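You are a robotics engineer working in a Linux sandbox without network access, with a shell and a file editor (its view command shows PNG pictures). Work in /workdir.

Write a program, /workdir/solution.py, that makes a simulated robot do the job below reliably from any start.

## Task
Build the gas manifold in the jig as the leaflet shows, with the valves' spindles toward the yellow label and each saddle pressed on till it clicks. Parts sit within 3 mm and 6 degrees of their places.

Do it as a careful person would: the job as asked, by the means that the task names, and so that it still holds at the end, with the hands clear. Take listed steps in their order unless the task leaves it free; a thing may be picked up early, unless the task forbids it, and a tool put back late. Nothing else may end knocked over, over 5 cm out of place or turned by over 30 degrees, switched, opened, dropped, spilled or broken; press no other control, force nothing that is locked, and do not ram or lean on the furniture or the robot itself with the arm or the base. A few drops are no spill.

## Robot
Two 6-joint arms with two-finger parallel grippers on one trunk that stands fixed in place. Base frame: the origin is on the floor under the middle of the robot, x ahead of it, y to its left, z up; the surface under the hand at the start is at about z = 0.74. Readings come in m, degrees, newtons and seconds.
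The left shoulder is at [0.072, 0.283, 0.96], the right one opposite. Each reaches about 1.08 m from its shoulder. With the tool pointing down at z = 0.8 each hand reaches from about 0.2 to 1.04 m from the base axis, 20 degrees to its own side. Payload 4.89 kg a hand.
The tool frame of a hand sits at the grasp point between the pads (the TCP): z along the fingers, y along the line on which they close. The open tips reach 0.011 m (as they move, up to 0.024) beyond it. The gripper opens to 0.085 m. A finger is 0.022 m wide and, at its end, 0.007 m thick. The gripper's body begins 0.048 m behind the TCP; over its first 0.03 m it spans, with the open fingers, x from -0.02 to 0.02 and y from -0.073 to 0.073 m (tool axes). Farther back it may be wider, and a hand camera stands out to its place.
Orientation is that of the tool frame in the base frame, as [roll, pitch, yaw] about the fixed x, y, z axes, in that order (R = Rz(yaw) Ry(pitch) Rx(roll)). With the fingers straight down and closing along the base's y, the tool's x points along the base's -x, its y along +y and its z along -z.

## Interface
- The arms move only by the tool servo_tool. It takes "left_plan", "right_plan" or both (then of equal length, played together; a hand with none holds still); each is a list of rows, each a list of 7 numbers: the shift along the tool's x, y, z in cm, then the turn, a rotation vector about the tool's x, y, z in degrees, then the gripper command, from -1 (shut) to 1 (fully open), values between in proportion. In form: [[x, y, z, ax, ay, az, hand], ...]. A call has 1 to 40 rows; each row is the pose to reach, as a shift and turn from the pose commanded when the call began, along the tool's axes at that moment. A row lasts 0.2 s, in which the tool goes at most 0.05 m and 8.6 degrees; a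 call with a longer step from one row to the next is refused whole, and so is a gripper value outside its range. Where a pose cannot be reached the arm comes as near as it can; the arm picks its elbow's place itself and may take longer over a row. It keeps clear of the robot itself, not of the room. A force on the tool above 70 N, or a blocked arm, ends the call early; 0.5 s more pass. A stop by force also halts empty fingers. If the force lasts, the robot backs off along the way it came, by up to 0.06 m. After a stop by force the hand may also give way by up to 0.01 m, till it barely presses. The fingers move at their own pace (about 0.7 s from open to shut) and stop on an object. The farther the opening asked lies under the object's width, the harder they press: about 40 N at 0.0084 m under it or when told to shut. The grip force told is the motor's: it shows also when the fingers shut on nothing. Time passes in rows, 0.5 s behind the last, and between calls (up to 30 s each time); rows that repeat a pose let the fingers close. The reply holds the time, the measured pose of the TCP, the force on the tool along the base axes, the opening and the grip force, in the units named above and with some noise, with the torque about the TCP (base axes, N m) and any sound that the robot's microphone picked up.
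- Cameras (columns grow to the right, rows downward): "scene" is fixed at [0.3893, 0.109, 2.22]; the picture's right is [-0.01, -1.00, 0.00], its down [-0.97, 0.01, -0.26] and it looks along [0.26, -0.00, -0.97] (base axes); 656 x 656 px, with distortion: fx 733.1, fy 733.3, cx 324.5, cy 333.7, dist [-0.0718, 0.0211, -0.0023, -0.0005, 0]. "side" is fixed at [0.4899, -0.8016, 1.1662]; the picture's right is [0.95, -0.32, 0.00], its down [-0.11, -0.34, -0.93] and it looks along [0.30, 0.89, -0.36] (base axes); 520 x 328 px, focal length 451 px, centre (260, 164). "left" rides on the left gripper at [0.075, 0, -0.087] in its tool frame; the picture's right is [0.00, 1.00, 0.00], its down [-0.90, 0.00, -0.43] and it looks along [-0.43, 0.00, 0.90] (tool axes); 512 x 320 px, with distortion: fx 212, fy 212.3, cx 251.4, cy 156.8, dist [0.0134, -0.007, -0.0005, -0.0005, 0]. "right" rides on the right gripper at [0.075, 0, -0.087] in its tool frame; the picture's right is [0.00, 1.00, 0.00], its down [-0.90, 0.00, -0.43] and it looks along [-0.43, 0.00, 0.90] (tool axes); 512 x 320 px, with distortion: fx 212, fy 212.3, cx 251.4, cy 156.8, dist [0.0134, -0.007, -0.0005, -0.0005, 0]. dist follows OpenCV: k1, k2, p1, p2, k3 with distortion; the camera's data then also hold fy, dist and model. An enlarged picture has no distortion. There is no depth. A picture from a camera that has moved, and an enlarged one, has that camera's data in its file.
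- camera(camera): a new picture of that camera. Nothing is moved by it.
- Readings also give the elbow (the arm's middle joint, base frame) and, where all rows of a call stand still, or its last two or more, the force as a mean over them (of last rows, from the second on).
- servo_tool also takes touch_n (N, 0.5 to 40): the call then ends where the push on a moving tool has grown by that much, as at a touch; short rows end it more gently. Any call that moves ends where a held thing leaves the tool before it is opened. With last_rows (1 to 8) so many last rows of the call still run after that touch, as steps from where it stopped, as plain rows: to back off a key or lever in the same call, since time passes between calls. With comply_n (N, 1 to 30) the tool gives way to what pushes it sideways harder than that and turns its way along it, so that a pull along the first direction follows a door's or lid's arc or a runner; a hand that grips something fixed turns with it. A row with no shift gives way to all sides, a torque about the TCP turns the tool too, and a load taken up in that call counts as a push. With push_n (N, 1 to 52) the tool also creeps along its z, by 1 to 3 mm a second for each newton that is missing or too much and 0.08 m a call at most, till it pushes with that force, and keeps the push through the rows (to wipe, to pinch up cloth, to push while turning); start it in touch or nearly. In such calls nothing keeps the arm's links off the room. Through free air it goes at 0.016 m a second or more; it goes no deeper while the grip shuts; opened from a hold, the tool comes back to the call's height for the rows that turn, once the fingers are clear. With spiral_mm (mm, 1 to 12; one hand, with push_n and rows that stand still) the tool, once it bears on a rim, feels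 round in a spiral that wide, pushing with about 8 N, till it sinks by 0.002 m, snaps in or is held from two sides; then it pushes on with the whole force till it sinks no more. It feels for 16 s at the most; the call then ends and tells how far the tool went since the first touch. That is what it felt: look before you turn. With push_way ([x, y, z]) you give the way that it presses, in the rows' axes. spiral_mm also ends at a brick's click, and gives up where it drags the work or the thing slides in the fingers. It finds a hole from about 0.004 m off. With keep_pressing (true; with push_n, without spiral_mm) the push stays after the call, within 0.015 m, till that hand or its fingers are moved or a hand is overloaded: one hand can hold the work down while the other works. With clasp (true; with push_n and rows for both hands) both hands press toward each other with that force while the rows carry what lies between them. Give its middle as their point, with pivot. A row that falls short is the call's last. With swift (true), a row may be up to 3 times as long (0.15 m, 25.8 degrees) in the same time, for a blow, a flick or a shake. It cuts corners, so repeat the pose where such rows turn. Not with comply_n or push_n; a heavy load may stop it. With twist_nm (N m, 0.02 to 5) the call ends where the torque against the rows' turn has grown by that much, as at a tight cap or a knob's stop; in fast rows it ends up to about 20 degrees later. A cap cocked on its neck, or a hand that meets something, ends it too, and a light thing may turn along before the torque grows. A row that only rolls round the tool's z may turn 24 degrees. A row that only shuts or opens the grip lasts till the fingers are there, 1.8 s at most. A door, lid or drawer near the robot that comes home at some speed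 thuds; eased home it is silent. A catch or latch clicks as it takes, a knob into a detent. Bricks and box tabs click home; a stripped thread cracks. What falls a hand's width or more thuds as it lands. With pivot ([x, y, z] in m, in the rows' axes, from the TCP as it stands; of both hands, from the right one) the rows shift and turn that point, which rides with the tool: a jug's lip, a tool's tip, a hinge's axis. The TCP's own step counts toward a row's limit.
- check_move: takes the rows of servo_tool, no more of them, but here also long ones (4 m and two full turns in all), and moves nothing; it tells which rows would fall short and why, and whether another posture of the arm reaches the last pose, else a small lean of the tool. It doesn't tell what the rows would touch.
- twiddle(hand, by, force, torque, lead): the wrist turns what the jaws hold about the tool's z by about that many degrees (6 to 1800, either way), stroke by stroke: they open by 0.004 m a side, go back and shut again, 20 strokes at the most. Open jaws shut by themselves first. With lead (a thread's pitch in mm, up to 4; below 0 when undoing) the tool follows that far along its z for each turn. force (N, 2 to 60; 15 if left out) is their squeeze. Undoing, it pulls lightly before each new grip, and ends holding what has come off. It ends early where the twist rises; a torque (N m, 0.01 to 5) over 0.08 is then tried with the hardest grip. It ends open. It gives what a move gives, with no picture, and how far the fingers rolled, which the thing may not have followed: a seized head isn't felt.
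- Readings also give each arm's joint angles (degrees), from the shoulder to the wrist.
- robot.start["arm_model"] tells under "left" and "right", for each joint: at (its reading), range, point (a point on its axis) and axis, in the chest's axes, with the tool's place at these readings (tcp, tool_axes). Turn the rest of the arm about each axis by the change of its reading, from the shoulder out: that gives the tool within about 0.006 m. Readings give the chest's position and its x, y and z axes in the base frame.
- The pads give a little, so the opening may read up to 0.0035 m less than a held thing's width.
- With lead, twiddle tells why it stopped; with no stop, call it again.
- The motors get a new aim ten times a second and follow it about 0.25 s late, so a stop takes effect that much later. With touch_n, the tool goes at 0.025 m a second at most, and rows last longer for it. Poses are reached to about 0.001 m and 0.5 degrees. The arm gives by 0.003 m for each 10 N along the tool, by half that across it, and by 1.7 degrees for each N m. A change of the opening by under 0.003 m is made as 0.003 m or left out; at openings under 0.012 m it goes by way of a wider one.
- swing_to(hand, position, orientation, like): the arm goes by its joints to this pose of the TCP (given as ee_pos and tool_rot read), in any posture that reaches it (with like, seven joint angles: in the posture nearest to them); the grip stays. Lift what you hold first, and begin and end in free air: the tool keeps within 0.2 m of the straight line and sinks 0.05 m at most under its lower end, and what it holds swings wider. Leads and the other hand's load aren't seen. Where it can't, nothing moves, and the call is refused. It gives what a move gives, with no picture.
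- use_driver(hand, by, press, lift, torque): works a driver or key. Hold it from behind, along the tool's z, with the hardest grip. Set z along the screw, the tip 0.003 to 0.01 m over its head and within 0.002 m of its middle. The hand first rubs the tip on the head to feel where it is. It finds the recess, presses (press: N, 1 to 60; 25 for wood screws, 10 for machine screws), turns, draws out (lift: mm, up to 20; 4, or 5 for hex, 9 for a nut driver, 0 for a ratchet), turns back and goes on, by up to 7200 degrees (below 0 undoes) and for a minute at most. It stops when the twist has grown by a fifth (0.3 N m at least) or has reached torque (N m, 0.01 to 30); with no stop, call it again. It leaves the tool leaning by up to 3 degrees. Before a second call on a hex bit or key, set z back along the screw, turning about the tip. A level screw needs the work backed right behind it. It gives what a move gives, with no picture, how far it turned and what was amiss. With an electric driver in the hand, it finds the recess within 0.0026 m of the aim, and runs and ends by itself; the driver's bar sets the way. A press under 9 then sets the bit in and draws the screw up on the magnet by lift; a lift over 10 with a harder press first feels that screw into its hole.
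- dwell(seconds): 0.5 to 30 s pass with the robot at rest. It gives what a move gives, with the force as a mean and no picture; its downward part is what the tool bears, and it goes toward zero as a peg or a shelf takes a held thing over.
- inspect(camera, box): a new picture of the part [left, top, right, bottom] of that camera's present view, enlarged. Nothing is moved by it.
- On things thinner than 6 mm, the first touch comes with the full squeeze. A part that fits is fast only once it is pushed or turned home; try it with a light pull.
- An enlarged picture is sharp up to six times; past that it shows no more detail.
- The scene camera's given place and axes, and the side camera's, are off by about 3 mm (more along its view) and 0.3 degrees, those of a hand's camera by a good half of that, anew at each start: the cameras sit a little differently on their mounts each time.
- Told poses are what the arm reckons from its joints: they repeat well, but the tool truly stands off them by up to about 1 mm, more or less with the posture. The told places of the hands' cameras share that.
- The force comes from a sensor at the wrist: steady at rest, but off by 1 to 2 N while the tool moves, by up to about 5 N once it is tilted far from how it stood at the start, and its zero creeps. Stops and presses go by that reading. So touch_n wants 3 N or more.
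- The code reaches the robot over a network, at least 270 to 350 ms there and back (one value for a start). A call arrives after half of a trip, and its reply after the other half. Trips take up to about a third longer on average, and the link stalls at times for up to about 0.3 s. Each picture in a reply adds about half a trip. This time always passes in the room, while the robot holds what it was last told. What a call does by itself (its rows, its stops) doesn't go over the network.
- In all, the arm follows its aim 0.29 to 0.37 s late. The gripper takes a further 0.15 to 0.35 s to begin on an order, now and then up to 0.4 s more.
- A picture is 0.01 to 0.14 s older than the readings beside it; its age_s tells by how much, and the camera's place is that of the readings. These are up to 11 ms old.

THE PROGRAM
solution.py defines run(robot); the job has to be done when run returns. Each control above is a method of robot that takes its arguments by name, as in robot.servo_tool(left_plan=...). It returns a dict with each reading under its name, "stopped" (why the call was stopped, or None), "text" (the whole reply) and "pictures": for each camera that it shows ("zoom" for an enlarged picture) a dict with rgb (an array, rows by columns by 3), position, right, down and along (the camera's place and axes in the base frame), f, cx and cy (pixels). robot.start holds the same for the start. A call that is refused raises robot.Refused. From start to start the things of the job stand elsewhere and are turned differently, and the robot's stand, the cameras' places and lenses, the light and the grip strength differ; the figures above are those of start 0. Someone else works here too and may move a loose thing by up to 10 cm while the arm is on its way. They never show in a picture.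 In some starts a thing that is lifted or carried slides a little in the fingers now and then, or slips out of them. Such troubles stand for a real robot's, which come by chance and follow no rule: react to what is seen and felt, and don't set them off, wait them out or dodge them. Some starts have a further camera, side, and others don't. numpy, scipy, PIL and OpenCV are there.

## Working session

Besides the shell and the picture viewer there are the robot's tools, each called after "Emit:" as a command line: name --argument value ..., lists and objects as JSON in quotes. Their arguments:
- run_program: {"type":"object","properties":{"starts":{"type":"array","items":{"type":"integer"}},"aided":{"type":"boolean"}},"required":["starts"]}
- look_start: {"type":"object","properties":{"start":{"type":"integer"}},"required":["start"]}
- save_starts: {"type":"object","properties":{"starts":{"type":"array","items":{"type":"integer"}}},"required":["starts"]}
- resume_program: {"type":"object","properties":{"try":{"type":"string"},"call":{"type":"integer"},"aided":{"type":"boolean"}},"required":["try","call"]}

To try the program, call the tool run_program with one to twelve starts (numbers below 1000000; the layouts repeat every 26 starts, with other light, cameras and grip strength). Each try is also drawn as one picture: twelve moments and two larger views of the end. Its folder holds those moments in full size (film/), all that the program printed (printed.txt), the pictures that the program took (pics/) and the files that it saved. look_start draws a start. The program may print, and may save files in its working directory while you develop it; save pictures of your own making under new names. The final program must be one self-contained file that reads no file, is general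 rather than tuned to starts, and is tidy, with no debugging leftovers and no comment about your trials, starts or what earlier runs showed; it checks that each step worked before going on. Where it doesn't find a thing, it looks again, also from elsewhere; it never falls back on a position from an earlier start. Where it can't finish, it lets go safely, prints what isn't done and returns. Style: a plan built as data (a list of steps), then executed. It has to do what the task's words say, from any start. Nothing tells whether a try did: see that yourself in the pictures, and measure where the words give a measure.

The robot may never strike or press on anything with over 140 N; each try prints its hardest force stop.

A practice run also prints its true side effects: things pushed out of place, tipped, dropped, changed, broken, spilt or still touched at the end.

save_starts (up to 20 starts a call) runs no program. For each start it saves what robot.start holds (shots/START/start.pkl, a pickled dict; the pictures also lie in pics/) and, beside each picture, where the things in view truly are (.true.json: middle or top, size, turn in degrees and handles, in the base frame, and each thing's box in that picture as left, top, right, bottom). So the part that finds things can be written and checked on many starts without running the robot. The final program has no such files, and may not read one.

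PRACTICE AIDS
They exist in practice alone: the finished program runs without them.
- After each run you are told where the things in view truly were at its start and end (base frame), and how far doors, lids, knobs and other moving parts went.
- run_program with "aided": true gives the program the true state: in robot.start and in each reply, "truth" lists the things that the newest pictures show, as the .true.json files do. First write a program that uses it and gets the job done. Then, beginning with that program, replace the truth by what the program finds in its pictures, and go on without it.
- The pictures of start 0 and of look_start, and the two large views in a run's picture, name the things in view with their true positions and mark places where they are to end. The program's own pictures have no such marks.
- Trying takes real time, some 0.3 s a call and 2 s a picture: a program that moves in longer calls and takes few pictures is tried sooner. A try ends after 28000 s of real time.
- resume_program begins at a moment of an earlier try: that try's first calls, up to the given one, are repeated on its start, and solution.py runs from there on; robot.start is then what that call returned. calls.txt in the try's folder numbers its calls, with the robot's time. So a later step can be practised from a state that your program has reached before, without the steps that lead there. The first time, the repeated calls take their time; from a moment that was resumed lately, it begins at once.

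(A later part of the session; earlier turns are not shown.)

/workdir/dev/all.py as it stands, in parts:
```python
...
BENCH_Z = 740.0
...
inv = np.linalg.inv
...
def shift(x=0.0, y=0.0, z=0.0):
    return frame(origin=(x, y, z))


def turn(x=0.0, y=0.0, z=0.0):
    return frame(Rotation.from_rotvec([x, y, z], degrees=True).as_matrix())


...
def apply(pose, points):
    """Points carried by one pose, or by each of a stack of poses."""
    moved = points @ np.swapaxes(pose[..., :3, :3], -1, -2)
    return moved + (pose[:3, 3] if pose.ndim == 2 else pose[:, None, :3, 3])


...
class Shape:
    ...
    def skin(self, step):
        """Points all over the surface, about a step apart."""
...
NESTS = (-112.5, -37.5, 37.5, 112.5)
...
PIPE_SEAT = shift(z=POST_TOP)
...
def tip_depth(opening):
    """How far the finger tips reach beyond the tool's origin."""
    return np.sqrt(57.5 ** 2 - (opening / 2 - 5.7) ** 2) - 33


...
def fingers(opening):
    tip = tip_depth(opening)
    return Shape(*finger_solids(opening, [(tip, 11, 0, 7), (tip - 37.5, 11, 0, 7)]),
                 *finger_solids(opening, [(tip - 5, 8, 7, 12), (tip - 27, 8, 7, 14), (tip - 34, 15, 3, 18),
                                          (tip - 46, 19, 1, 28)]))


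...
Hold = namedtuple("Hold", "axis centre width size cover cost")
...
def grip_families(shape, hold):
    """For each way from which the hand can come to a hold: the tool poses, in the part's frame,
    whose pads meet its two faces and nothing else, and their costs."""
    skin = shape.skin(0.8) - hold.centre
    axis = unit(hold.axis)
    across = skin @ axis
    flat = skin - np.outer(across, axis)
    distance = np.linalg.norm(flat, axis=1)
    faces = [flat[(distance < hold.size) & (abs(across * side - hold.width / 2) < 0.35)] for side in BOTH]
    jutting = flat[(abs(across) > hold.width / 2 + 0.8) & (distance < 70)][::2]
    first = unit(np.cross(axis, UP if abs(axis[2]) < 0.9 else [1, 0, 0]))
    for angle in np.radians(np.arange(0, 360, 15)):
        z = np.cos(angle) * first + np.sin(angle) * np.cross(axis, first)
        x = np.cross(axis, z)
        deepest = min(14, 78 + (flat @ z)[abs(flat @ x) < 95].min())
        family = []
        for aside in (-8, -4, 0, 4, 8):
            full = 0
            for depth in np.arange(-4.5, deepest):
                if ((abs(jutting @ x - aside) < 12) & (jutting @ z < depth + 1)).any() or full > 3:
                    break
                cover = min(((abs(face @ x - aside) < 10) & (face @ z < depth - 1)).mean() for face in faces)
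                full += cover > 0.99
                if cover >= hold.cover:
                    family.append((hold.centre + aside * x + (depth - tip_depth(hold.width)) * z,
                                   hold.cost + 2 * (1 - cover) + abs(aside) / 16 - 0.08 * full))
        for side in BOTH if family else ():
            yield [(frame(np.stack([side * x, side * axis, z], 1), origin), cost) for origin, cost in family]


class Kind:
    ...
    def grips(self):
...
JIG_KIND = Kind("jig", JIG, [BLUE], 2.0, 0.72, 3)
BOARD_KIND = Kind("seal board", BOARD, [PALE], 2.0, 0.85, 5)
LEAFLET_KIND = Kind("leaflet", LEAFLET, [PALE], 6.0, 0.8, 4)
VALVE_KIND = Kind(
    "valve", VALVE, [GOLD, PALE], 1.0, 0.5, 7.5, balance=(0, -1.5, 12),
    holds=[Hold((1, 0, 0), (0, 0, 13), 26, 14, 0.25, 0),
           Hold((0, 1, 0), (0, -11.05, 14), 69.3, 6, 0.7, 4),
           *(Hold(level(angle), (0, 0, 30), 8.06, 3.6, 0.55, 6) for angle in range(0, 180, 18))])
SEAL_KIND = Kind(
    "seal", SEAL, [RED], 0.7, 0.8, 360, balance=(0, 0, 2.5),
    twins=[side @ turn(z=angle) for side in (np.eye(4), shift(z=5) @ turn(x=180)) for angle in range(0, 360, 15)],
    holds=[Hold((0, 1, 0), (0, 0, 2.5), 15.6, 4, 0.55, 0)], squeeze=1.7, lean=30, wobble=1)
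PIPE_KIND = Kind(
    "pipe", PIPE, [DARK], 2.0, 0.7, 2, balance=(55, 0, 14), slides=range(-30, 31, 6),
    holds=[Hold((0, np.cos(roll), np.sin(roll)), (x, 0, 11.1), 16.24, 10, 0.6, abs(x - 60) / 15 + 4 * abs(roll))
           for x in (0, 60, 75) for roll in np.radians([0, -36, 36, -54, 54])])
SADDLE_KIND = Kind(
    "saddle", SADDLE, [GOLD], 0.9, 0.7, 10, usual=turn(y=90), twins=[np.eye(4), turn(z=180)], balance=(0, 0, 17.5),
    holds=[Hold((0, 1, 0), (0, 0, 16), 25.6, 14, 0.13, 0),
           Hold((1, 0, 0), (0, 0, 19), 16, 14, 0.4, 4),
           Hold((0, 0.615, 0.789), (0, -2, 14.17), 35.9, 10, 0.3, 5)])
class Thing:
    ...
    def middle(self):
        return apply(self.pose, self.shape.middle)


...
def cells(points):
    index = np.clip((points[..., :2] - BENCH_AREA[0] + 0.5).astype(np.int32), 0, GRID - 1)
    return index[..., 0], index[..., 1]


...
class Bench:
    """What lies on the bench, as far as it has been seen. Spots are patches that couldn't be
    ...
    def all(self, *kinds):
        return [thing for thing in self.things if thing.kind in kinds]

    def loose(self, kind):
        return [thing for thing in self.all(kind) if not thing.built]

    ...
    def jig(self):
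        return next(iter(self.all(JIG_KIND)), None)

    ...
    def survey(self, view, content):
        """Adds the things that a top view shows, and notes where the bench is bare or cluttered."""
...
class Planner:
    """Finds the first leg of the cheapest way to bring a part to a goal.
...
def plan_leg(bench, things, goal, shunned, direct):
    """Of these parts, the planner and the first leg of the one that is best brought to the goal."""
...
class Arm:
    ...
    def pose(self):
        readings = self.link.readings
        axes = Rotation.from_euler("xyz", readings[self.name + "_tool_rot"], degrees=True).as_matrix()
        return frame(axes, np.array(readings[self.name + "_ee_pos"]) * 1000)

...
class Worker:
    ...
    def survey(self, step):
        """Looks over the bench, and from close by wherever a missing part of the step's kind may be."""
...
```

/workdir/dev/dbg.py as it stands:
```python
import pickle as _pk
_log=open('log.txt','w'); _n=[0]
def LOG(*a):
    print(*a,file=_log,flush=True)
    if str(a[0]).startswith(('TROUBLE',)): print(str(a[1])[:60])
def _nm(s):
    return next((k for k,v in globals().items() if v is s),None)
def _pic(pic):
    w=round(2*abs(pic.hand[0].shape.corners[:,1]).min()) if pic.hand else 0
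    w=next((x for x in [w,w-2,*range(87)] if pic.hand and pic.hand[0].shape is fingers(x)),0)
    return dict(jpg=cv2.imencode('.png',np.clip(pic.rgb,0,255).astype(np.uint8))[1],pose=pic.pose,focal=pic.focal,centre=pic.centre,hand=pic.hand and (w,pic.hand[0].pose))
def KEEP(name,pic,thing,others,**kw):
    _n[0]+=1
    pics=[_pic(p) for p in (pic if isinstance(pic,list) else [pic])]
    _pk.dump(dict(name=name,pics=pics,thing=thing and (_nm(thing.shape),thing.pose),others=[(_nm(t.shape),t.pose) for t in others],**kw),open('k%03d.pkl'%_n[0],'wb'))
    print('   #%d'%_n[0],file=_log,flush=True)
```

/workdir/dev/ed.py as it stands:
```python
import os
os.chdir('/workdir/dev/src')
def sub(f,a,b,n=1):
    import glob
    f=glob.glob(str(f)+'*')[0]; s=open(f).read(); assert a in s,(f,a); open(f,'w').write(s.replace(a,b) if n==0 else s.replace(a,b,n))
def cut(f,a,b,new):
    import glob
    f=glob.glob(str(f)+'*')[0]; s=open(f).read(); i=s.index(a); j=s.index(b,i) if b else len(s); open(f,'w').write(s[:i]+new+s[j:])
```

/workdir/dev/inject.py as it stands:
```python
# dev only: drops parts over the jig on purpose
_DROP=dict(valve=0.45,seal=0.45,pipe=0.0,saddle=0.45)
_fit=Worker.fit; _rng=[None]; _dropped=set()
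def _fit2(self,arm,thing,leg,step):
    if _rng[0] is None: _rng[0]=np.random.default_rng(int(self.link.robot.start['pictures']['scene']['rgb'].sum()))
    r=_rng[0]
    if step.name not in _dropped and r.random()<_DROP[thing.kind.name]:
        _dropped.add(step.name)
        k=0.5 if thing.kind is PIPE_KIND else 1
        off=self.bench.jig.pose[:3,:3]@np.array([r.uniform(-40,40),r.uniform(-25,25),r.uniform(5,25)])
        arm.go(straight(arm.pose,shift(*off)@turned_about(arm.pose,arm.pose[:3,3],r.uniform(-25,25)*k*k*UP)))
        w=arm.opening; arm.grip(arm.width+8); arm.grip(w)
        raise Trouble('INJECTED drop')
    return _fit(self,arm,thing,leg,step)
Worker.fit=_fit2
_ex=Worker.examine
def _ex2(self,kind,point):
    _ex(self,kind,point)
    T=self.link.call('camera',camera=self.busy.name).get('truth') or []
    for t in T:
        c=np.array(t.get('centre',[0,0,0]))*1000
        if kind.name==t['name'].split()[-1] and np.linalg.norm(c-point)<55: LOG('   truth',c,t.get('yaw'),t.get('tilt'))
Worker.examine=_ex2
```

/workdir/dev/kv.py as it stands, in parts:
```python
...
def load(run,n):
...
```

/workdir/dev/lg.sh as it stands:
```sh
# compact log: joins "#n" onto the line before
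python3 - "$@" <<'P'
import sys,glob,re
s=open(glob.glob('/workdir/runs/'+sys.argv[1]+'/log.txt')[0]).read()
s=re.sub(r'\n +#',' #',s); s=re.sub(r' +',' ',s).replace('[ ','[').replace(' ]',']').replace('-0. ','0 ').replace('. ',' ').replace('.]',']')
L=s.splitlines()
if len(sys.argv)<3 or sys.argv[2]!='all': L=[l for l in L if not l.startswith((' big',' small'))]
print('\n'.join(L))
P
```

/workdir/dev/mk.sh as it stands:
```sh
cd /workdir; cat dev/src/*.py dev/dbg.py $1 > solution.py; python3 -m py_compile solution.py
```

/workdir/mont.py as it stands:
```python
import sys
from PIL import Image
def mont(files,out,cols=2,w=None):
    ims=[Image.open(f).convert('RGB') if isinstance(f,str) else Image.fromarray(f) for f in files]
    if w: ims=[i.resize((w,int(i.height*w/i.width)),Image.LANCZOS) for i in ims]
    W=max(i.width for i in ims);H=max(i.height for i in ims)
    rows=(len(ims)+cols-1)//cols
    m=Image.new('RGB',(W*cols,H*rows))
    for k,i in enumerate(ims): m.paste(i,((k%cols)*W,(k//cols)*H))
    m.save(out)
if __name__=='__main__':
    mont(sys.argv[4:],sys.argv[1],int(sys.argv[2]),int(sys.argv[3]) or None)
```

View /workdir/v/a.png

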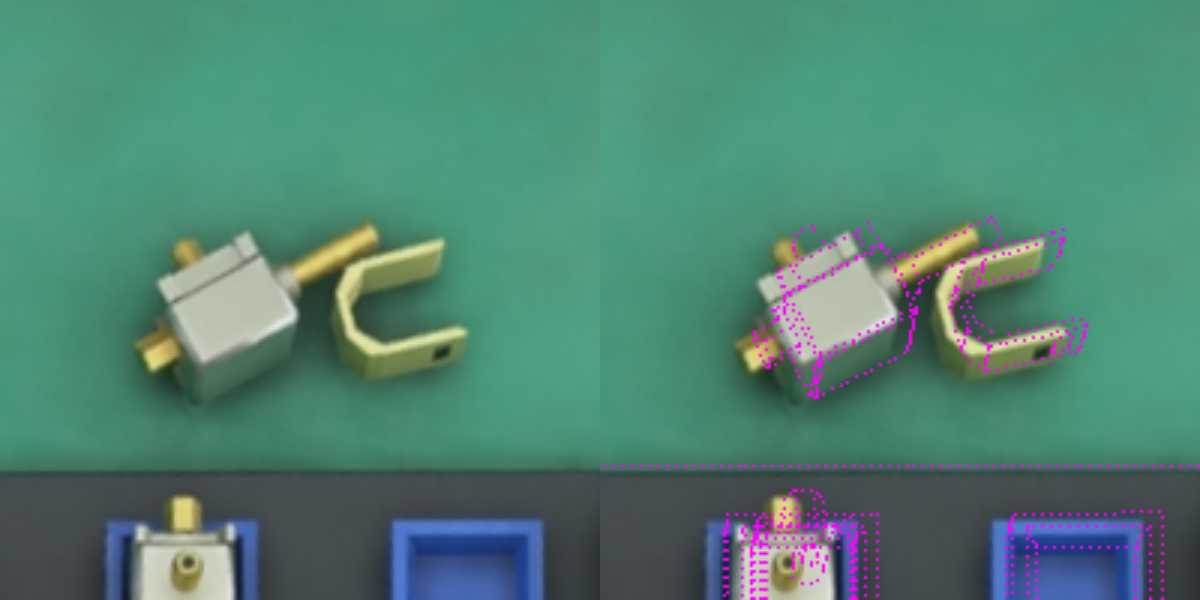

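```bash
cd /workdir; cat dev/lib.py | head -20; cat > dev/p1.py <<'E'
import sys
a=sys.argv[1:]; sys.argv=['x']; __name__='z'
exec(open('/workdir/dev/kv.py').read())
def LOG(*a): pass
KS={K.shape:K for K in (VALVE_KIND,SADDLE_KIND,SEAL_KIND,PIPE_KIND,JIG_KIND,BOARD_KIND,LEAFLET_KIND)}
def bench_of(run,n):
    d=load(glob.glob('/workdir/runs/'+run)[0],n); b=Bench(); b.survey(d['pic'],d['content']); return b
if __name__=='z' and a and a[0]=='one':
    b=bench_of(a[1],a[2])
    for t in b.things: print(t.kind.name,t.middle.round(),t.pose[2,:3].round(2))
    for t in b.all(VALVE_KIND):
        goal=b.jig.pose@shift(NESTS[3],0,16); t0=time.time(); p=Planner(b,t,goal,[],True)
        g=p.grips; ok=np.isfinite(p.take)
        print(len(g.costs),[(w,ok[:,g.widths==w].sum(1).tolist()) for w in np.unique(g.widths)],time.time()-t0)
        try: 
            p,leg=plan_leg(b,[t],goal,[],True); print(leg.cost,leg.width,leg.end[:3,3],leg.end[2,:3].round(1),time.time()-t0)
        except Trouble as e: print(e,time.time()-t0)
E
python3 dev/p1.py one 019_start11 27
```

```text
import sys,glob,pickle,json,time
sys.path.insert(0,'/workdir')
from mont import mont
def LOG(*a): pass
def KEEP(*a,**k): pass
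exec(compile(''.join(open(f).read() for f in sorted(glob.glob('/workdir/dev/src/*.py'))),'/workdir/dev/all.py','exec'))
open('/workdir/dev/all.py','w').write(''.join(open(f).read() for f in sorted(glob.glob('/workdir/dev/src/*.py'))))
def yaw_of(T): return np.degrees(np.arctan2(T[1,0],T[0,0]))
def draw(pic,things,others=(),im=None,col=(255,0,255)):
    im=np.clip(pic.rgb,0,255).astype(np.uint8) if im is None else im
    for t in things:
        for u,v in np.round(pic.trace(t,others,3).pixels).astype(int): im[v,u]=col
    return im
leaflet [1177.  -55.  873.] [0. 0. 1.]
jig [877.  55. 774.] [-0.  0.  1.]
seal board [ 902. -312.  750.] [-0. -0.  1.]
pipe [730.  83. 767.] [0. 0. 1.]
seal [ 900. -332.  763.] [-0.  0.  1.]
seal [ 899. -374.  763.] [-0.  0.  1.]
seal [ 902. -290.  762.] [-0.  0.  1.]
seal [ 903. -248.  762.] [-0.  0.  1.]
valve [966.  -1. 753.] [-1. -0.  0.]
saddle [960. -39. 748.] [-1. -0.  0.]
saddle [ 975. -406.  748.] [-1.  0.  0.]
saddle [ 702. -412.  748.] [ 1.  0. -0.]
saddle [ 814. -308.  748.] [-1. -0. -0.]
5916 [(np.float64(8.06), [0, 0]), (np.float64(26.0), [0, 0]), (np.float64(69.3), [0, 4])] 0.6843178272247314
22.478992339960882 69.3 [ 761.1351079  -230.55708071  753.        ] [-1.  0.  0.] 5.75778603553772
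```

```bash
cd /workdir; cat > dev/p2.py <<'E'
import sys
A=sys.argv[1:]; sys.argv=['x']
exec(open('/workdir/dev/p1.py').read())
from scipy.spatial import cKDTree
import copy
def scenario(b0,K,rng):
    b=copy.copy(b0); b.things=[copy.copy(t) for t in b0.things]; J=b.jig.pose
    def build(kind,seats):
        for t,s in zip(b.loose(kind),seats): t.pose=J@s; t.built=True
    n=rng.integers(4); stage=[VALVE_KIND,SEAL_KIND,SADDLE_KIND].index(K)
    build(VALVE_KIND,[shift(x,0,16) for x in NESTS][:n if stage==0 else 4])
    if stage>=1: build(SEAL_KIND,[shift(x,0,42) for x in NESTS][:n if stage==1 else 4])
    if stage>=2: build(PIPE_KIND,[PIPE_SEAT]); build(SADDLE_KIND,[shift(x,0,35.8) for x in NESTS][:n])
    t=b.loose(K)[0]; seat=shift(NESTS[n],0,(16,46,37.5)[stage]); src=t.middle; dst=(J@seat)[:3,3]
    tree=cKDTree(np.concatenate([apply(o.pose,o.shape.skin(2)) for o in b.things if o is not t]))
    while True:
        s=np.clip(rng.uniform(-0.3,1.5),0,1); p=src+(dst-src)*s+rng.normal(0,35,3)
        w=np.array([r[0] for r in K.rests])**2; rest=K.rests[rng.choice(len(w),p=w/w.sum())][1]
        z=BENCH_Z+(8.2 if (abs(apply(inv(J),p)[:2])<(204,40)).all() else 0)
        pose=shift(p[0],p[1],z)@turn(z=rng.uniform(0,360))@rest; sk=apply(pose,K.shape.skin(2))
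        if tree.query(sk[sk[:,2]>z+2])[0].min()>1.5 and b.top[cells(sk)].all(): break
    b.bare=b.bare|(b.top&~b.clutter); t.pose=pose
    return b,t,J@seat
if A[0]=='mc':
    K=dict(v=VALVE_KIND,r=SEAL_KIND,s=SADDLE_KIND)[A[1]]; rng=np.random.default_rng(int(A[3]))
    B=[bench_of(r,1) for r in ('018_start11','018_start9','018_start12')]; bad=0; T=0; legs=[]
    for i in range(int(A[2])):
        b,t,goal=scenario(B[i%3],K,rng); t0=time.time()
        try: p,leg=plan_leg(b,[t],goal,[],True); legs.append(round(leg.cost))
        except Trouble as e:
            bad+=1; print(i,t.middle.round(),apply(inv(b.jig.pose),t.middle).round(),t.pose[2,:3].round(1),'take',np.isfinite(Planner(b,t,goal,[],True).take).sum(),flush=True)
        T=max(T,time.time()-t0)
    print('bad',bad,'of',A[2],'tmax %.0f'%T,'costs',np.percentile(legs,[25,50,75,95]))
E
(timeout 550 python3 dev/p2.py mc v 60 1 > /tmp/v.txt 2>&1 &  timeout 280 python3 dev/p2.py mc s 60 1 > /tmp/s.txt 2>&1; timeout 250 python3 dev/p2.py mc r 60 1 > /tmp/r.txt 2>&1; wait); tail -n 30 /tmp/v.txt /tmp/s.txt /tmp/r.txt
```

```text
==> /tmp/v.txt <==
4 [841. 291. 753.] [-282.    9.   13.] [-1.  0.  0.] take 0
33 [832. 269. 753.] [-214.  -45.   13.] [1. 0. 0.] take 0
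54 [944.   7. 753.] [48. 67. 13.] [-1.  0.  0.] take 0
bad 3 of 60 tmax 7 costs [ 2.   5.  15.  19.6]

==> /tmp/s.txt <==
8 [889. -15. 748.] [116.  61.   8.] [1. 0. 0.] take 0
10 [826.  87. 764.] [-79.  -5.  24.] [ 0.  0. -1.] take 0
18 [898. -18. 756.] [73. 20. 16.] [1. 0. 0.] take 0
24 [940. -30. 755.] [85. 62. 15.] [ 0.  0. -1.] take 0
25 [894. 120. 753.] [-112.   63.   13.] [ 0.  1. -0.] take 0
26 [822.  99. 756.] [ 3. -6. 16.] [1. 0. 0.] take 0
28 [866.  15. 764.] [-7. 35. 24.] [ 0.  0. -1.] take 0

==> /tmp/r.txt <==
14 [923. -42. 742.] [143.  95.   3.] [0. 0. 1.] take 0
15 [845. 154. 751.] [-99. -32.  11.] [0. 0. 1.] take 0
18 [ 935. -162.  742.] [217.  57.   3.] [0. 0. 1.] take 3
21 [838. 110. 751.] [-54. -39.  11.] [0. 0. 1.] take 0
22 [820. -37. 751.] [ 45. -11.  11.] [0. 0. 1.] take 0
24 [ 885. -298.  742.] [354.   7.   3.] [0. 0. 1.] take 0
25 [ 818. -185.  751.] [193. -13.  11.] [0. 0. 1.] take 0
26 [ 958. -248.  742.] [349. 131.   3.] [0. 0. 1.] take 0
27 [878. -25. 751.] [80.  1. 11.] [0. 0. 1.] take 2
28 [ 856. -256.  742.] [265.  24.   3.] [0. 0. 1.] take 0
29 [ 918. -187.  742.] [288.  91.   3.] [0. 0. 1.] take 0
30 [ 918. -211.  742.] [266.  40.   3.] [0. 0. 1.] take 3
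31 [794. 141. 751.] [-132.  -37.   11.] [0. 0. 1.] take 0
33 [ 964. -169.  742.] [225.  87.   3.] [0. 0. 1.] take 0
35 [ 965. -221.  742.] [322. 138.   3.] [0. 0. 1.] take 0
37 [838.  54. 751.] [-46.   7.  11.] [0. 0. 1.] take 0
39 [916.  19. 751.] [36. 38. 11.] [0. 0. 1.] take 0
40 [ 837. -179.  751.] [187.   6.  11.] [0. 0. 1.] take 0
44 [ 968. -295.  742.] [397. 141.   3.] [0. 0. 1.] take 0
45 [ 845. -195.  742.] [250. -33.   3.] [0. 0. 1.] take 3
46 [ 844. -240.  742.] [249.  12.   3.] [0. 0. 1.] take 0
48 [ 842. -258.  742.] [313. -36.   3.] [0. 0. 1.] take 3
50 [917. -52. 742.] [154.  90.   3.] [0. 0. 1.] take 0
51 [839. -53. 751.] [108. -38.  11.] [0. 0. 1.] take 0
52 [904. -40. 742.] [48. 73.  3.] [0. 0. 1.] take 0
53 [882. -17. 742.] [119.  54.   3.] [0. 0. 1.] take 0
56 [ 966. -220.  742.] [322. 138.   3.] [0. 0. 1.] take 0
57 [908. 159. 751.] [-104.   31.   11.] [0. 0. 1.] take 0
59 [956.  -0. 742.] [102. 128.   3.] [0. 0. 1.] take 0
bad 40 of 60 tmax 1 costs [5. 5. 6. 6.]
```

```bash
cd /workdir; sh dev/lg.sh 018_start12 | grep -A8 -E "TROUB" | cut -c1-120 | head -12;  sh dev/lg.sh 018_start12 | grep "LEG.*seal"| cut -c1-120; python3 - <<'E'
exec(open('/workdir/dev/ed.py').read())
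sub(40,'15.6, 4, 0.55, 0)]','15.6, 4, 0.2, 0)]')
sub(40,'''           Hold((0, 1, 0), (0, -11.05, 14), 69.3, 6, 0.7, 4),
''','''           Hold((0, 1, 0), (0, -11.05, 14), 69.3, 6, 0.7, 4),
           Hold((0, 1, 0), (0, 0, 10), 29.4, 17, 0.1, 4),
           Hold((0, 0, 1), (0, 0, 18), 36, 4, 0.9, 4),
''')
E
(timeout 550 python3 dev/p2.py mc v 90 1 > /tmp/v.txt 2>&1 &  timeout 250 python3 dev/p2.py mc r 90 1 > /tmp/r.txt 2>&1; wait); tail -n 30 /tmp/v.txt /tmp/r.txt
```

```text
TROUBLE seal 2 on its spigot: stopped in row 2 (right hand): the held thing left the tool; the commanded pose is now the
LEG t 216.1 seal 2 on its spigot R [987 -299] w 15.6 c 2.6 tilt [30 30] 
 look seal 0.9 [0.5 0.7 0] [-0.1 0.1 0.1] #24
 shut 14.9 1.9 [0.1 -0.3 -0.6]
 hand 0.88 [0.5 0.2 0] [0.2 -1.9 0] 14.9 #25
 look valve 0.87 [-1.1 0.6 -0.1] [-0.1 0 0.2] #26
 lowered False [0 0 -1.3] [1.5, -2.2, 0.8]
 look seal 0.92 [0.7 -0.1 0.1] [-1 -0.1 0.2] #27
LEG t 254.4 seal 3 on its spigot R [953 -223] w 15.6 c 2.5 tilt [30 30] 
LEG t 145.6 seal 1 on its spigot R [934 -184] w 15.6 c 2.5 tilt [30 30] 
LEG t 193.4 seal 2 on its spigot R [952 -222] w 15.6 c 2.5 tilt [30 30] 
LEG t 216.1 seal 2 on its spigot R [987 -299] w 15.6 c 2.6 tilt [30 30] 
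LEG t 254.4 seal 3 on its spigot R [953 -223] w 15.6 c 2.5 tilt [30 30] 
LEG t 286.0 seal 4 on its spigot R [969 -260] w 15.6 c 2.6 tilt [15 15] 
==> /tmp/v.txt <==
bad 0 of 90 tmax 9 costs [ 2.    5.   15.   22.55]

==> /tmp/r.txt <==
24 [ 885. -298.  742.] [354.   7.   3.] [0. 0. 1.] take 0
26 [ 958. -248.  742.] [349. 131.   3.] [0. 0. 1.] take 0
28 [ 856. -256.  742.] [265.  24.   3.] [0. 0. 1.] take 0
29 [ 918. -187.  742.] [288.  91.   3.] [0. 0. 1.] take 0
31 [794. 141. 751.] [-132.  -37.   11.] [0. 0. 1.] take 0
35 [ 965. -221.  742.] [322. 138.   3.] [0. 0. 1.] take 0
37 [838.  54. 751.] [-46.   7.  11.] [0. 0. 1.] take 0
40 [ 837. -179.  751.] [187.   6.  11.] [0. 0. 1.] take 0
44 [ 968. -295.  742.] [397. 141.   3.] [0. 0. 1.] take 0
46 [ 844. -240.  742.] [249.  12.   3.] [0. 0. 1.] take 0
51 [839. -53. 751.] [108. -38.  11.] [0. 0. 1.] take 0
53 [882. -17. 742.] [119.  54.   3.] [0. 0. 1.] take 0
56 [ 966. -220.  742.] [322. 138.   3.] [0. 0. 1.] take 0
57 [908. 159. 751.] [-104.   31.   11.] [0. 0. 1.] take 0
59 [956.  -0. 742.] [102. 128.   3.] [0. 0. 1.] take 0
60 [ 852. -123.  751.] [178. -26.  11.] [0. 0. 1.] take 0
67 [ 830. -106.  751.] [114.  -2.  11.] [0. 0. 1.] take 0
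68 [952.   7. 742.] [ 95. 124.   3.] [0. 0. 1.] take 0
69 [ 912. -248.  742.] [304.  34.   3.] [0. 0. 1.] take 0
71 [879. -15. 742.] [117.  51.   3.] [0. 0. 1.] take 0
72 [ 914. -270.  742.] [325.  36.   3.] [0. 0. 1.] take 0
73 [ 851. -301.  742.] [309.  19.   3.] [0. 0. 1.] take 0
76 [ 833. -337.  742.] [345.   1.   3.] [0. 0. 1.] take 0
80 [847. -82. 751.] [184.  19.  11.] [0. 0. 1.] take 0
82 [ 876. -248.  742.] [256.  45.   3.] [0. 0. 1.] take 0
84 [ 896. -298.  742.] [353.  18.   3.] [0. 0. 1.] take 0
85 [ 857. -262.  742.] [270.  26.   3.] [0. 0. 1.] take 0
87 [ 897. -243.  742.] [299.  19.   3.] [0. 0. 1.] take 0
88 [ 802. -132.  751.] [141. -30.  11.] [0. 0. 1.] take 0
bad 36 of 90 tmax 1 costs [ 4.    5.    5.   13.35]
```

```bash
cd /workdir; cat > /tmp/t.py <<'E'
exec(open('/workdir/dev/lib.py').read())
g=SEAL_KIND.grips(); print(len(g.costs),len(set(g.families)))
tw=np.array(SEAL_KIND.twins)[[0,24]]
for f in sorted(set(g.families)):
    i=np.flatnonzero(g.families==f); rows=[]
    for t in tw:
        P=t@g.poses[i]
        if P[0,2,2]>-0.4: continue
        low=np.min([apply(P,fingers(w).corners)[...,2].min(1) for w in (16,28)],0)
        j=np.argsort(-low)[:3]
        print(f,'tilt',np.degrees(np.arcsin(P[0,2,0])).round(),'highest tips',low[j].round(1),g.costs[i][j].round(1))
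print(tip_depth(16),tip_depth(28),tip_depth(15.6))
E
python3 /tmp/t.py
```

```text
633 12
192 tilt 60.0 highest tips [-0.3 -0.8 -1.3] [4.3 3.9 3.5]
240 tilt -60.0 highest tips [-0.3 -0.8 -1.3] [4.3 3.9 3.5]
288 tilt 45.0 highest tips [ 0.  -0.7 -1.4] [3.  2.6 2.3]
336 tilt -45.0 highest tips [ 0.  -0.7 -1.4] [3.  2.6 2.3]
384 tilt 30.0 highest tips [ 0.6 -0.3 -1.2] [1.7 1.4 1.1]
432 tilt -30.0 highest tips [ 0.6 -0.3 -1.2] [1.7 1.4 1.1]
480 tilt 15.0 highest tips [2.2 1.2 1.2] [3.3 2.9 3. ]
528 tilt -15.0 highest tips [2.2 1.2 1.2] [3.3 2.9 3. ]
576 tilt 0.0 highest tips [3. 3. 3.] [4.6 4.2 4.2]
24.45398158526526 23.89780312103447 24.461639377936308
```

```bash
cd /workdir; python3 - <<'E'
exec(open('/workdir/dev/ed.py').read())
sub(40,'for aside in (-8, -4, 0, 4, 8):','for aside in (-10, -8, -4, 0, 4, 8, 10):')
sub(40,'15.6, 4, 0.2, 0)]','15.6, 4, 0.15, 0)]')
s=open('/workdir/dev/p2.py').read()
s=s.replace("        pose=shift(p[0]","        for o in b.all(BOARD_KIND):\n            if (abs(apply(inv(o.pose),p)[:2])<(84,28)).all(): z=BENCH_Z+8\n        if (abs(apply(inv(J),p)[0]-np.array([*NESTS,-165,-175,160]))<20).any() and abs(apply(inv(J),p)[1])<22: continue\n        pose=shift(p[0]")
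open('/workdir/dev/p2.py','w').write(s)
E
python3 /tmp/t.py; timeout 250 python3 dev/p2.py mc r 90 1
```

```text
1007 12
192 tilt 60.0 highest tips [1.4 0.9 0.4] [4.7 4.4 4.2]
240 tilt -60.0 highest tips [1.4 0.9 0.4] [4.7 4.4 4.2]
288 tilt 45.0 highest tips [1.4 0.7 0.7] [3.4 3.2 3.4]
336 tilt -45.0 highest tips [1.4 0.7 0.7] [3.4 3.2 3.4]
384 tilt 30.0 highest tips [1.6 1.4 0.7] [2.2 2.1 2. ]
432 tilt -30.0 highest tips [1.6 1.4 0.7] [2.2 2.1 2. ]
480 tilt 15.0 highest tips [2.2 1.8 1.2] [3.3 3.4 2.9]
528 tilt -15.0 highest tips [2.2 1.8 1.2] [3.3 3.4 2.9]
576 tilt 0.0 highest tips [3. 3. 3.] [4.6 4.2 4.2]
24.45398158526526 23.89780312103447 24.461639377936308
8 [826. -81. 751.] [183.  -1.  11.] [0. 0. 1.] take 0
10 [ 867. -121.  751.] [129.  36.  11.] [0. 0. 1.] take 0
11 [824. -81. 751.] [183.  -3.  11.] [0. 0. 1.] take 0
21 [840. 106. 751.] [-51. -37.  11.] [0. 0. 1.] take 0
22 [ 824. -176.  751.] [185.  -7.  11.] [0. 0. 1.] take 0
26 [790. -16. 751.] [118. -38.  11.] [0. 0. 1.] take 0
31 [ 799. -119.  751.] [127. -33.  11.] [0. 0. 1.] take 0
34 [ 863. -107.  751.] [115.  32.  11.] [0. 0. 1.] take 0
36 [915. 216. 751.] [-161.   38.   11.] [0. 0. 1.] take 0
53 [776. -27. 742.] [129. -52.   3.] [0. 0. 1.] take 0
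54 [909. -46. 751.] [101.  32.  11.] [0. 0. 1.] take 0
57 [900. -16. 751.] [72. 23. 11.] [0. 0. 1.] take 0
62 [769. -30. 742.] [132. -59.   3.] [0. 0. 1.] take 0
65 [864. -39. 751.] [140.  37.  11.] [0. 0. 1.] take 0
66 [911. -58. 751.] [114.  34.  11.] [0. 0. 1.] take 0
bad 15 of 90 tmax 1 costs [4. 4. 5. 6.]
```

```bash
cd /workdir; sed -i 's/_DROP=dict(valve=0.45,seal=0.45,pipe=0.0,saddle=0.45)/_DROP=dict(valve=0.25,seal=0.3,pipe=0.0,saddle=0.3)/' dev/inject.py; sh dev/mk.sh dev/inject.py
```

```text
(no output)
```

Emit:
run_program --starts '[10,11,0,1,2,5]' --aided true

```text
start 10: the program ran to its end; ended at 803 s after 337 calls; force stops 0; side effects: none; picture: runs/020_start10/film.png
truly, at the start (base frame, m): short manifold pipe middle [0.681, -0.136, 0.769], turned 78.0 degrees; clip-on valve middle [0.922, 0.538, 0.758], turned -9.0 degrees; valve seal middle [0.93, -0.24, 0.762], turned -118.0 degrees; clip-on valve middle [0.82, 0.368, 0.758], turned 143.0 degrees; valve seal middle [0.91, -0.277, 0.762], turned -118.0 degrees; clip-on valve middle [0.971, 0.257, 0.758], turned 105.0 degrees; valve seal middle [0.891, -0.313, 0.762], turned -118.0 degrees; clip-on valve middle [0.744, 0.197, 0.758], turned 109.0 degrees; valve seal middle [0.871, -0.35, 0.762], turned -118.0 degrees; spring saddle middle [0.923, -0.088, 0.748], turned 9.0 degrees; spring saddle middle [0.818, -0.16, 0.748], turned -98.0 degrees; spring saddle middle [0.798, -0.266, 0.748], turned 152.0 degrees; spring saddle middle [0.946, -0.021, 0.748], turned -133.0 degrees; seal board middle [0.9, -0.295, 0.751], turned -118.0 degrees
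truly, at the end (base frame, m): short manifold pipe middle [0.83, 0.054, 0.813], turned -90.0 degrees; clip-on valve middle [0.82, 0.062, 0.774], turned -90.0 degrees; valve seal middle [0.83, 0.137, 0.784], turned 46.0 degrees; clip-on valve middle [0.82, 0.137, 0.774], turned -90.0 degrees; valve seal middle [0.831, 0.212, 0.784], turned 35.0 degrees; clip-on valve middle [0.819, -0.013, 0.774], turned -90.0 degrees; valve seal middle [0.83, 0.062, 0.784], turned 42.0 degrees; clip-on valve middle [0.82, 0.212, 0.774], turned -90.0 degrees; valve seal middle [0.83, -0.013, 0.784], turned 61.0 degrees; spring saddle middle [0.83, -0.013, 0.791], turned 90.0 degrees; spring saddle middle [0.831, 0.212, 0.791], turned -90.0 degrees; spring saddle middle [0.831, 0.137, 0.791], turned 90.0 degrees; spring saddle middle [0.831, 0.062, 0.791], turned 90.0 degrees
valve 1 in its nest: the valve isn't where it was

start 11: the program ran to its end; ended at 980 s after 420 calls; force stops 0; side effects: none; picture: runs/020_start11/film.png
truly, at the start (base frame, m): short manifold pipe middle [0.732, 0.078, 0.769], turned 89.0 degrees; clip-on valve middle [1.014, 0.292, 0.758], turned 13.0 degrees; valve seal middle [0.904, -0.255, 0.762], turned -92.0 degrees; clip-on valve middle [1.025, 0.49, 0.758], turned 125.0 degrees; valve seal middle [0.903, -0.297, 0.762], turned -92.0 degrees; clip-on valve middle [0.9, 0.368, 0.758], turned 99.0 degrees; valve seal middle [0.902, -0.339, 0.762], turned -92.0 degrees; clip-on valve middle [0.815, 0.091, 0.758], turned 43.0 degrees; valve seal middle [0.901, -0.381, 0.762], turned -92.0 degrees; spring saddle middle [0.702, -0.418, 0.748], turned -151.0 degrees; spring saddle middle [0.976, -0.413, 0.748], turned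 64.0 degrees; spring saddle middle [0.969, -0.03, 0.748], turned -86.0 degrees; spring saddle middle [0.815, -0.314, 0.748], turned -90.0 degrees
truly, at the end (base frame, m): short manifold pipe middle [0.732, 0.078, 0.769], turned 89.0 degrees; clip-on valve middle [0.869, 0.163, 0.774], turned -90.0 degrees; valve seal middle [0.873, 0.116, 0.755], turned 155.0 degrees; clip-on valve middle [0.869, 0.087, 0.774], turned -90.0 degrees; valve seal middle [0.903, -0.297, 0.762], turned -92.0 degrees; clip-on valve middle [0.869, 0.012, 0.774], turned -90.0 degrees; valve seal middle [0.902, -0.339, 0.762], turned -92.0 degrees; clip-on valve middle [0.87, -0.062, 0.774], turned -90.0 degrees; valve seal middle [0.88, 0.163, 0.784], turned 22.0 degrees; spring saddle middle [0.702, -0.418, 0.748], turned -151.0 degrees; spring saddle middle [0.976, -0.413, 0.748], turned 64.0 degrees; spring saddle middle [0.969, -0.03, 0.748], turned -86.0 degrees; spring saddle middle [0.815, -0.314, 0.748], turned -90.0 degrees
valve 1 in its nest: INJECTED drop
valve 1 in its nest: stopped in row 5 (left hand): the held 
valve 3 in its nest: stopped in row 2 (left hand): the held 
valve 3 in its nest: stopped in row 9 (left hand): the held 
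seal 2 on its spigot: INJECTED drop
seal 2 on its spigot: no grip can take the part there
seal 2 on its spigot: no grip can take the part there
seal 2 on its spigot: no grip can take the part there
seal 2 on its spigot: no grip can take the part there
seal 2 on its spigot: no grip can take the part there
seal 2 on its spigot: no grip can take the part there
seal 2 on its spigot: no grip can take the part there
Stopped: no grip can take the part there. Not done: seal 2 on its spigot, seal 3 on its spigot, seal 4 on its spigot, saddles out of the pipe's way, pipe on the valves, saddle 1 over its valve, saddle 1 pressed till it clicks, saddle 2 over its valve, saddle 2 pressed till it clicks, saddle 3 over its valve, saddle 3 pressed till it clicks, saddle 4 over its valve, saddle 4 pressed till it clicks.

start 0: the program ran to its end; ended at 1036 s after 425 calls; force stops 0; side effects: none; picture: runs/020_start0/film.png
truly, at the start (base frame, m): short manifold pipe middle [0.698, 0.062, 0.769], turned 78.0 degrees; clip-on valve middle [1.06, 0.408, 0.758], turned -36.0 degrees; valve seal middle [0.943, -0.229, 0.762], turned -100.0 degrees; clip-on valve middle [0.727, 0.382, 0.758], turned 63.0 degrees; valve seal middle [0.936, -0.271, 0.762], turned -100.0 degrees; clip-on valve middle [0.891, 0.565, 0.758], turned -138.0 degrees; valve seal middle [0.928, -0.312, 0.762], turned -100.0 degrees; clip-on valve middle [0.897, 0.378, 0.758], turned 7.0 degrees; valve seal middle [0.921, -0.353, 0.762], turned -100.0 degrees; spring saddle middle [0.682, -0.208, 0.748], turned 107.0 degrees; spring saddle middle [0.951, 0.029, 0.748], turned 62.0 degrees; spring saddle middle [0.92, -0.029, 0.748], turned 4.0 degrees; spring saddle middle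 [0.935, -0.126, 0.748], turned 115.0 degrees; seal board middle [0.932, -0.291, 0.751], turned -100.0 degrees
truly, at the end (base frame, m): short manifold pipe middle [0.831, 0.054, 0.813], turned -90.0 degrees; clip-on valve middle [0.819, 0.062, 0.774], turned -90.0 degrees; valve seal middle [0.83, 0.062, 0.784], turned 35.0 degrees; clip-on valve middle [0.82, 0.212, 0.774], turned -90.0 degrees; valve seal middle [0.83, 0.212, 0.784], turned 33.0 degrees; clip-on valve middle [0.82, 0.137, 0.774], turned -90.0 degrees; valve seal middle [0.83, -0.013, 0.784], turned 34.0 degrees; clip-on valve middle [0.819, -0.013, 0.774], turned -90.0 degrees; valve seal middle [0.831, 0.137, 0.784], turned 47.0 degrees; spring saddle middle [0.831, 0.212, 0.791], turned 90.0 degrees; spring saddle middle [0.831, 0.137, 0.791], turned -90.0 degrees; spring saddle middle [0.83, -0.013, 0.791], turned -90.0 degrees; spring saddle middle [0.83, 0.062, 0.791], turned -90.0 degrees
valve 2 in its nest: INJECTED drop
valve 2 in its nest: the valve isn't where it was
valve 3 in its nest: INJECTED drop
saddle 1 over its valve: INJECTED drop
saddle 4 over its valve: INJECTED drop

start 1: the program ran to its end; ended at 1546 s after 416 calls; force stops 0; side effects: none; picture: runs/020_start1/film.png
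truly, at the start (base frame, m): short manifold pipe middle [0.722, -0.045, 0.769], turned -90.0 degrees; clip-on valve middle [1.039, 0.305, 0.758], turned 139.0 degrees; valve seal middle [0.922, -0.248, 0.762], turned -84.0 degrees; clip-on valve middle [0.943, 0.233, 0.758], turned -178.0 degrees; valve seal middle [0.927, -0.29, 0.762], turned -84.0 degrees; clip-on valve middle [0.757, 0.41, 0.758], turned -48.0 degrees; valve seal middle [0.931, -0.332, 0.762], turned -84.0 degrees; clip-on valve middle [0.922, 0.099, 0.758], turned -24.0 degrees; valve seal middle [0.935, -0.374, 0.762], turned -84.0 degrees; spring saddle middle [0.806, -0.309, 0.748], turned -170.0 degrees; spring saddle middle [1.029, -0.294, 0.748], turned -91.0 degrees; spring saddle middle [0.745, -0.445, 0.748], turned 80.0 degrees; spring saddle middle [0.776, -0.372, 0.748], turned -138.0 degrees
truly, at the end (base frame, m): short manifold pipe middle [0.722, -0.045, 0.769], turned -90.0 degrees; clip-on valve middle [0.819, -0.038, 0.774], turned -90.0 degrees; valve seal middle [0.922, -0.248, 0.762], turned -84.0 degrees; clip-on valve middle [0.9, -0.106, 0.763], turned 74.0 degrees; valve seal middle [0.927, -0.29, 0.762], turned -84.0 degrees; clip-on valve middle [0.819, 0.112, 0.774], turned -90.0 degrees; valve seal middle [0.931, -0.332, 0.762], turned -84.0 degrees; clip-on valve middle [0.819, 0.038, 0.774], turned -90.0 degrees; valve seal middle [0.935, -0.374, 0.762], turned -84.0 degrees; spring saddle middle [0.806, -0.309, 0.748], turned -170.0 degrees; spring saddle middle [1.029, -0.294, 0.748], turned -91.0 degrees; spring saddle middle [0.745, -0.445, 0.748], turned 80.0 degrees; spring saddle middle [0.776, -0.372, 0.748], turned -138.0 degrees
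valve 2 in its nest: INJECTED drop
valve 4 in its nest: no grip can take the part there
valve 4 in its nest: no grip can take the part there
valve 4 in its nest: no grip can take the part there
valve 4 in its nest: no grip can take the part there
valve 4 in its nest: no grip can take the part there
valve 4 in its nest: no grip can take the part there
valve 4 in its nest: no grip can take the part there
valve 4 in its nest: no grip can take the part there
Stopped: no grip can take the part there. Not done: valve 4 in its nest, seal 1 on its spigot, seal 2 on its spigot, seal 3 on its spigot, seal 4 on its spigot, saddles out of the pipe's way, pipe on the valves, saddle 1 over its valve, saddle 1 pressed till it clicks, saddle 2 over its valve, saddle 2 pressed till it clicks, saddle 3 over its valve, saddle 3 pressed till it clicks, saddle 4 over its valve, saddle 4 pressed till it clicks.

start 2: the program ran to its end; ended at 1508 s after 544 calls; force stops 0; side effects: none; picture: runs/020_start2/film.png
truly, at the start (base frame, m): short manifold pipe middle [0.689, 0.205, 0.769], turned 97.0 degrees; clip-on valve middle [0.72, 0.542, 0.758], turned -35.0 degrees; valve seal middle [0.932, -0.228, 0.762], turned -72.0 degrees; clip-on valve middle [0.958, 0.327, 0.758], turned -35.0 degrees; valve seal middle [0.946, -0.267, 0.762], turned -72.0 degrees; clip-on valve middle [0.808, 0.448, 0.758], turned 70.0 degrees; valve seal middle [0.959, -0.307, 0.762], turned -72.0 degrees; clip-on valve middle [0.95, 0.22, 0.758], turned 143.0 degrees; valve seal middle [0.972, -0.347, 0.762], turned -72.0 degrees; spring saddle middle [0.822, -0.269, 0.748], turned 119.0 degrees; spring saddle middle [0.747, -0.095, 0.748], turned -47.0 degrees;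 spring saddle middle [0.736, -0.152, 0.748], turned 101.0 degrees; spring saddle middle [1.0, -0.042, 0.748], turned 17.0 degrees
truly, at the end (base frame, m): short manifold pipe middle [0.829, 0.055, 0.813], turned -90.0 degrees; clip-on valve middle [0.819, 0.212, 0.774], turned -90.0 degrees; valve seal middle [0.83, 0.212, 0.784], turned 62.0 degrees; clip-on valve middle [0.819, 0.063, 0.774], turned -90.0 degrees; valve seal middle [0.83, 0.138, 0.784], turned 91.0 degrees; clip-on valve middle [0.819, -0.013, 0.774], turned -90.0 degrees; valve seal middle [0.829, -0.012, 0.784], turned -104.0 degrees; clip-on valve middle [0.819, 0.138, 0.774], turned -90.0 degrees; valve seal middle [0.83, 0.063, 0.784], turned 92.0 degrees; spring saddle middle [0.845, 0.242, 0.763], turned -91.0 degrees; spring saddle middle [0.747, -0.095, 0.748], turned -47.0 degrees; spring saddle middle [0.736, -0.152, 0.748], turned 101.0 degrees; spring saddle middle [1.0, -0.042, 0.748], turned 17.0 degrees
valve 2 in its nest: INJECTED drop
valve 4 in its nest: the valve isn't where it was
seal 3 on its spigot: the seal isn't in the fingers as it sh
saddle 1 over its valve: INJECTED drop
saddle 1 over its valve: no grip can take the part there
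saddle 1 over its valve: no grip can take the part there
saddle 1 over its valve: no grip can take the part there
saddle 1 over its valve: no grip can take the part there
saddle 1 over its valve: no grip can take the part there
saddle 1 over its valve: no grip can take the part there
saddle 1 over its valve: no grip can take the part there
Stopped: no grip can take the part there. Not done: saddle 1 over its valve, saddle 1 pressed till it clicks, saddle 2 over its valve, saddle 2 pressed till it clicks, saddle 3 over its valve, saddle 3 pressed till it clicks, saddle 4 over its valve, saddle 4 pressed till it clicks.

start 5: the program ran to its end; ended at 1565 s after 574 calls; force stops 0; side effects: none; picture: runs/020_start5/film.png
truly, at the start (base frame, m): short manifold pipe middle [0.694, -0.14, 0.769], turned 93.0 degrees; clip-on valve middle [0.699, 0.196, 0.758], turned -128.0 degrees; valve seal middle [0.918, -0.156, 0.762], turned -86.0 degrees; clip-on valve middle [0.841, 0.324, 0.758], turned -100.0 degrees; valve seal middle [0.921, -0.198, 0.762], turned -86.0 degrees; clip-on valve middle [0.867, 0.416, 0.758], turned 45.0 degrees; valve seal middle [0.924, -0.24, 0.762], turned -86.0 degrees; clip-on valve middle [1.041, 0.293, 0.758], turned 147.0 degrees; valve seal middle [0.926, -0.281, 0.762], turned -86.0 degrees; spring saddle middle [0.894, -0.348, 0.748], turned -41.0 degrees; spring saddle middle [1.053, -0.392, 0.748], turned -155.0 degrees; spring saddle middle [0.768, -0.112, 0.748], turned -26.0 degrees; spring saddle middle [0.825, -0.275, 0.748], turned -68.0 degrees; seal board middle [0.922, -0.219, 0.751], turned -86.0 degrees
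truly, at the end (base frame, m): short manifold pipe middle [0.83, 0.004, 0.813], turned -90.0 degrees; clip-on valve middle [0.82, 0.087, 0.774], turned -90.0 degrees; valve seal middle [0.831, 0.162, 0.784], turned 64.0 degrees; clip-on valve middle [0.819, 0.013, 0.774], turned -90.0 degrees; valve seal middle [0.83, 0.012, 0.784], turned 63.0 degrees; clip-on valve middle [0.82, 0.162, 0.774], turned -90.0 degrees; valve seal middle [0.831, 0.087, 0.784], turned 65.0 degrees; clip-on valve middle [0.82, -0.063, 0.774], turned -90.0 degrees; valve seal middle [0.83, -0.063, 0.784], turned -152.0 degrees; spring saddle middle [0.83, 0.012, 0.791], turned -90.0 degrees; spring saddle middle [0.831, -0.063, 0.791], turned 90.0 degrees; spring saddle middle [0.831, 0.087, 0.791], turned 90.0 degrees; spring saddle middle [0.831, 0.162, 0.791], turned -90.0 degrees
valve 1 in its nest: the valve isn't where it was
seal 3 on its spigot: the seal isn't in the fingers as it sh
seal 4 on its spigot: INJECTED drop
seal 4 on its spigot: the seal isn't in the fingers as it sh
seal 4 on its spigot: the seal isn't in the fingers as it sh
seal 4 on its spigot: the seal isn't in the fingers as it sh
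seal 4 on its spigot: the seal isn't in the fingers as it sh
seal 4 on its spigot: the seal isn't in the fingers as it sh
seal 4 on its spigot: the seal isn't in the fingers as it sh
```

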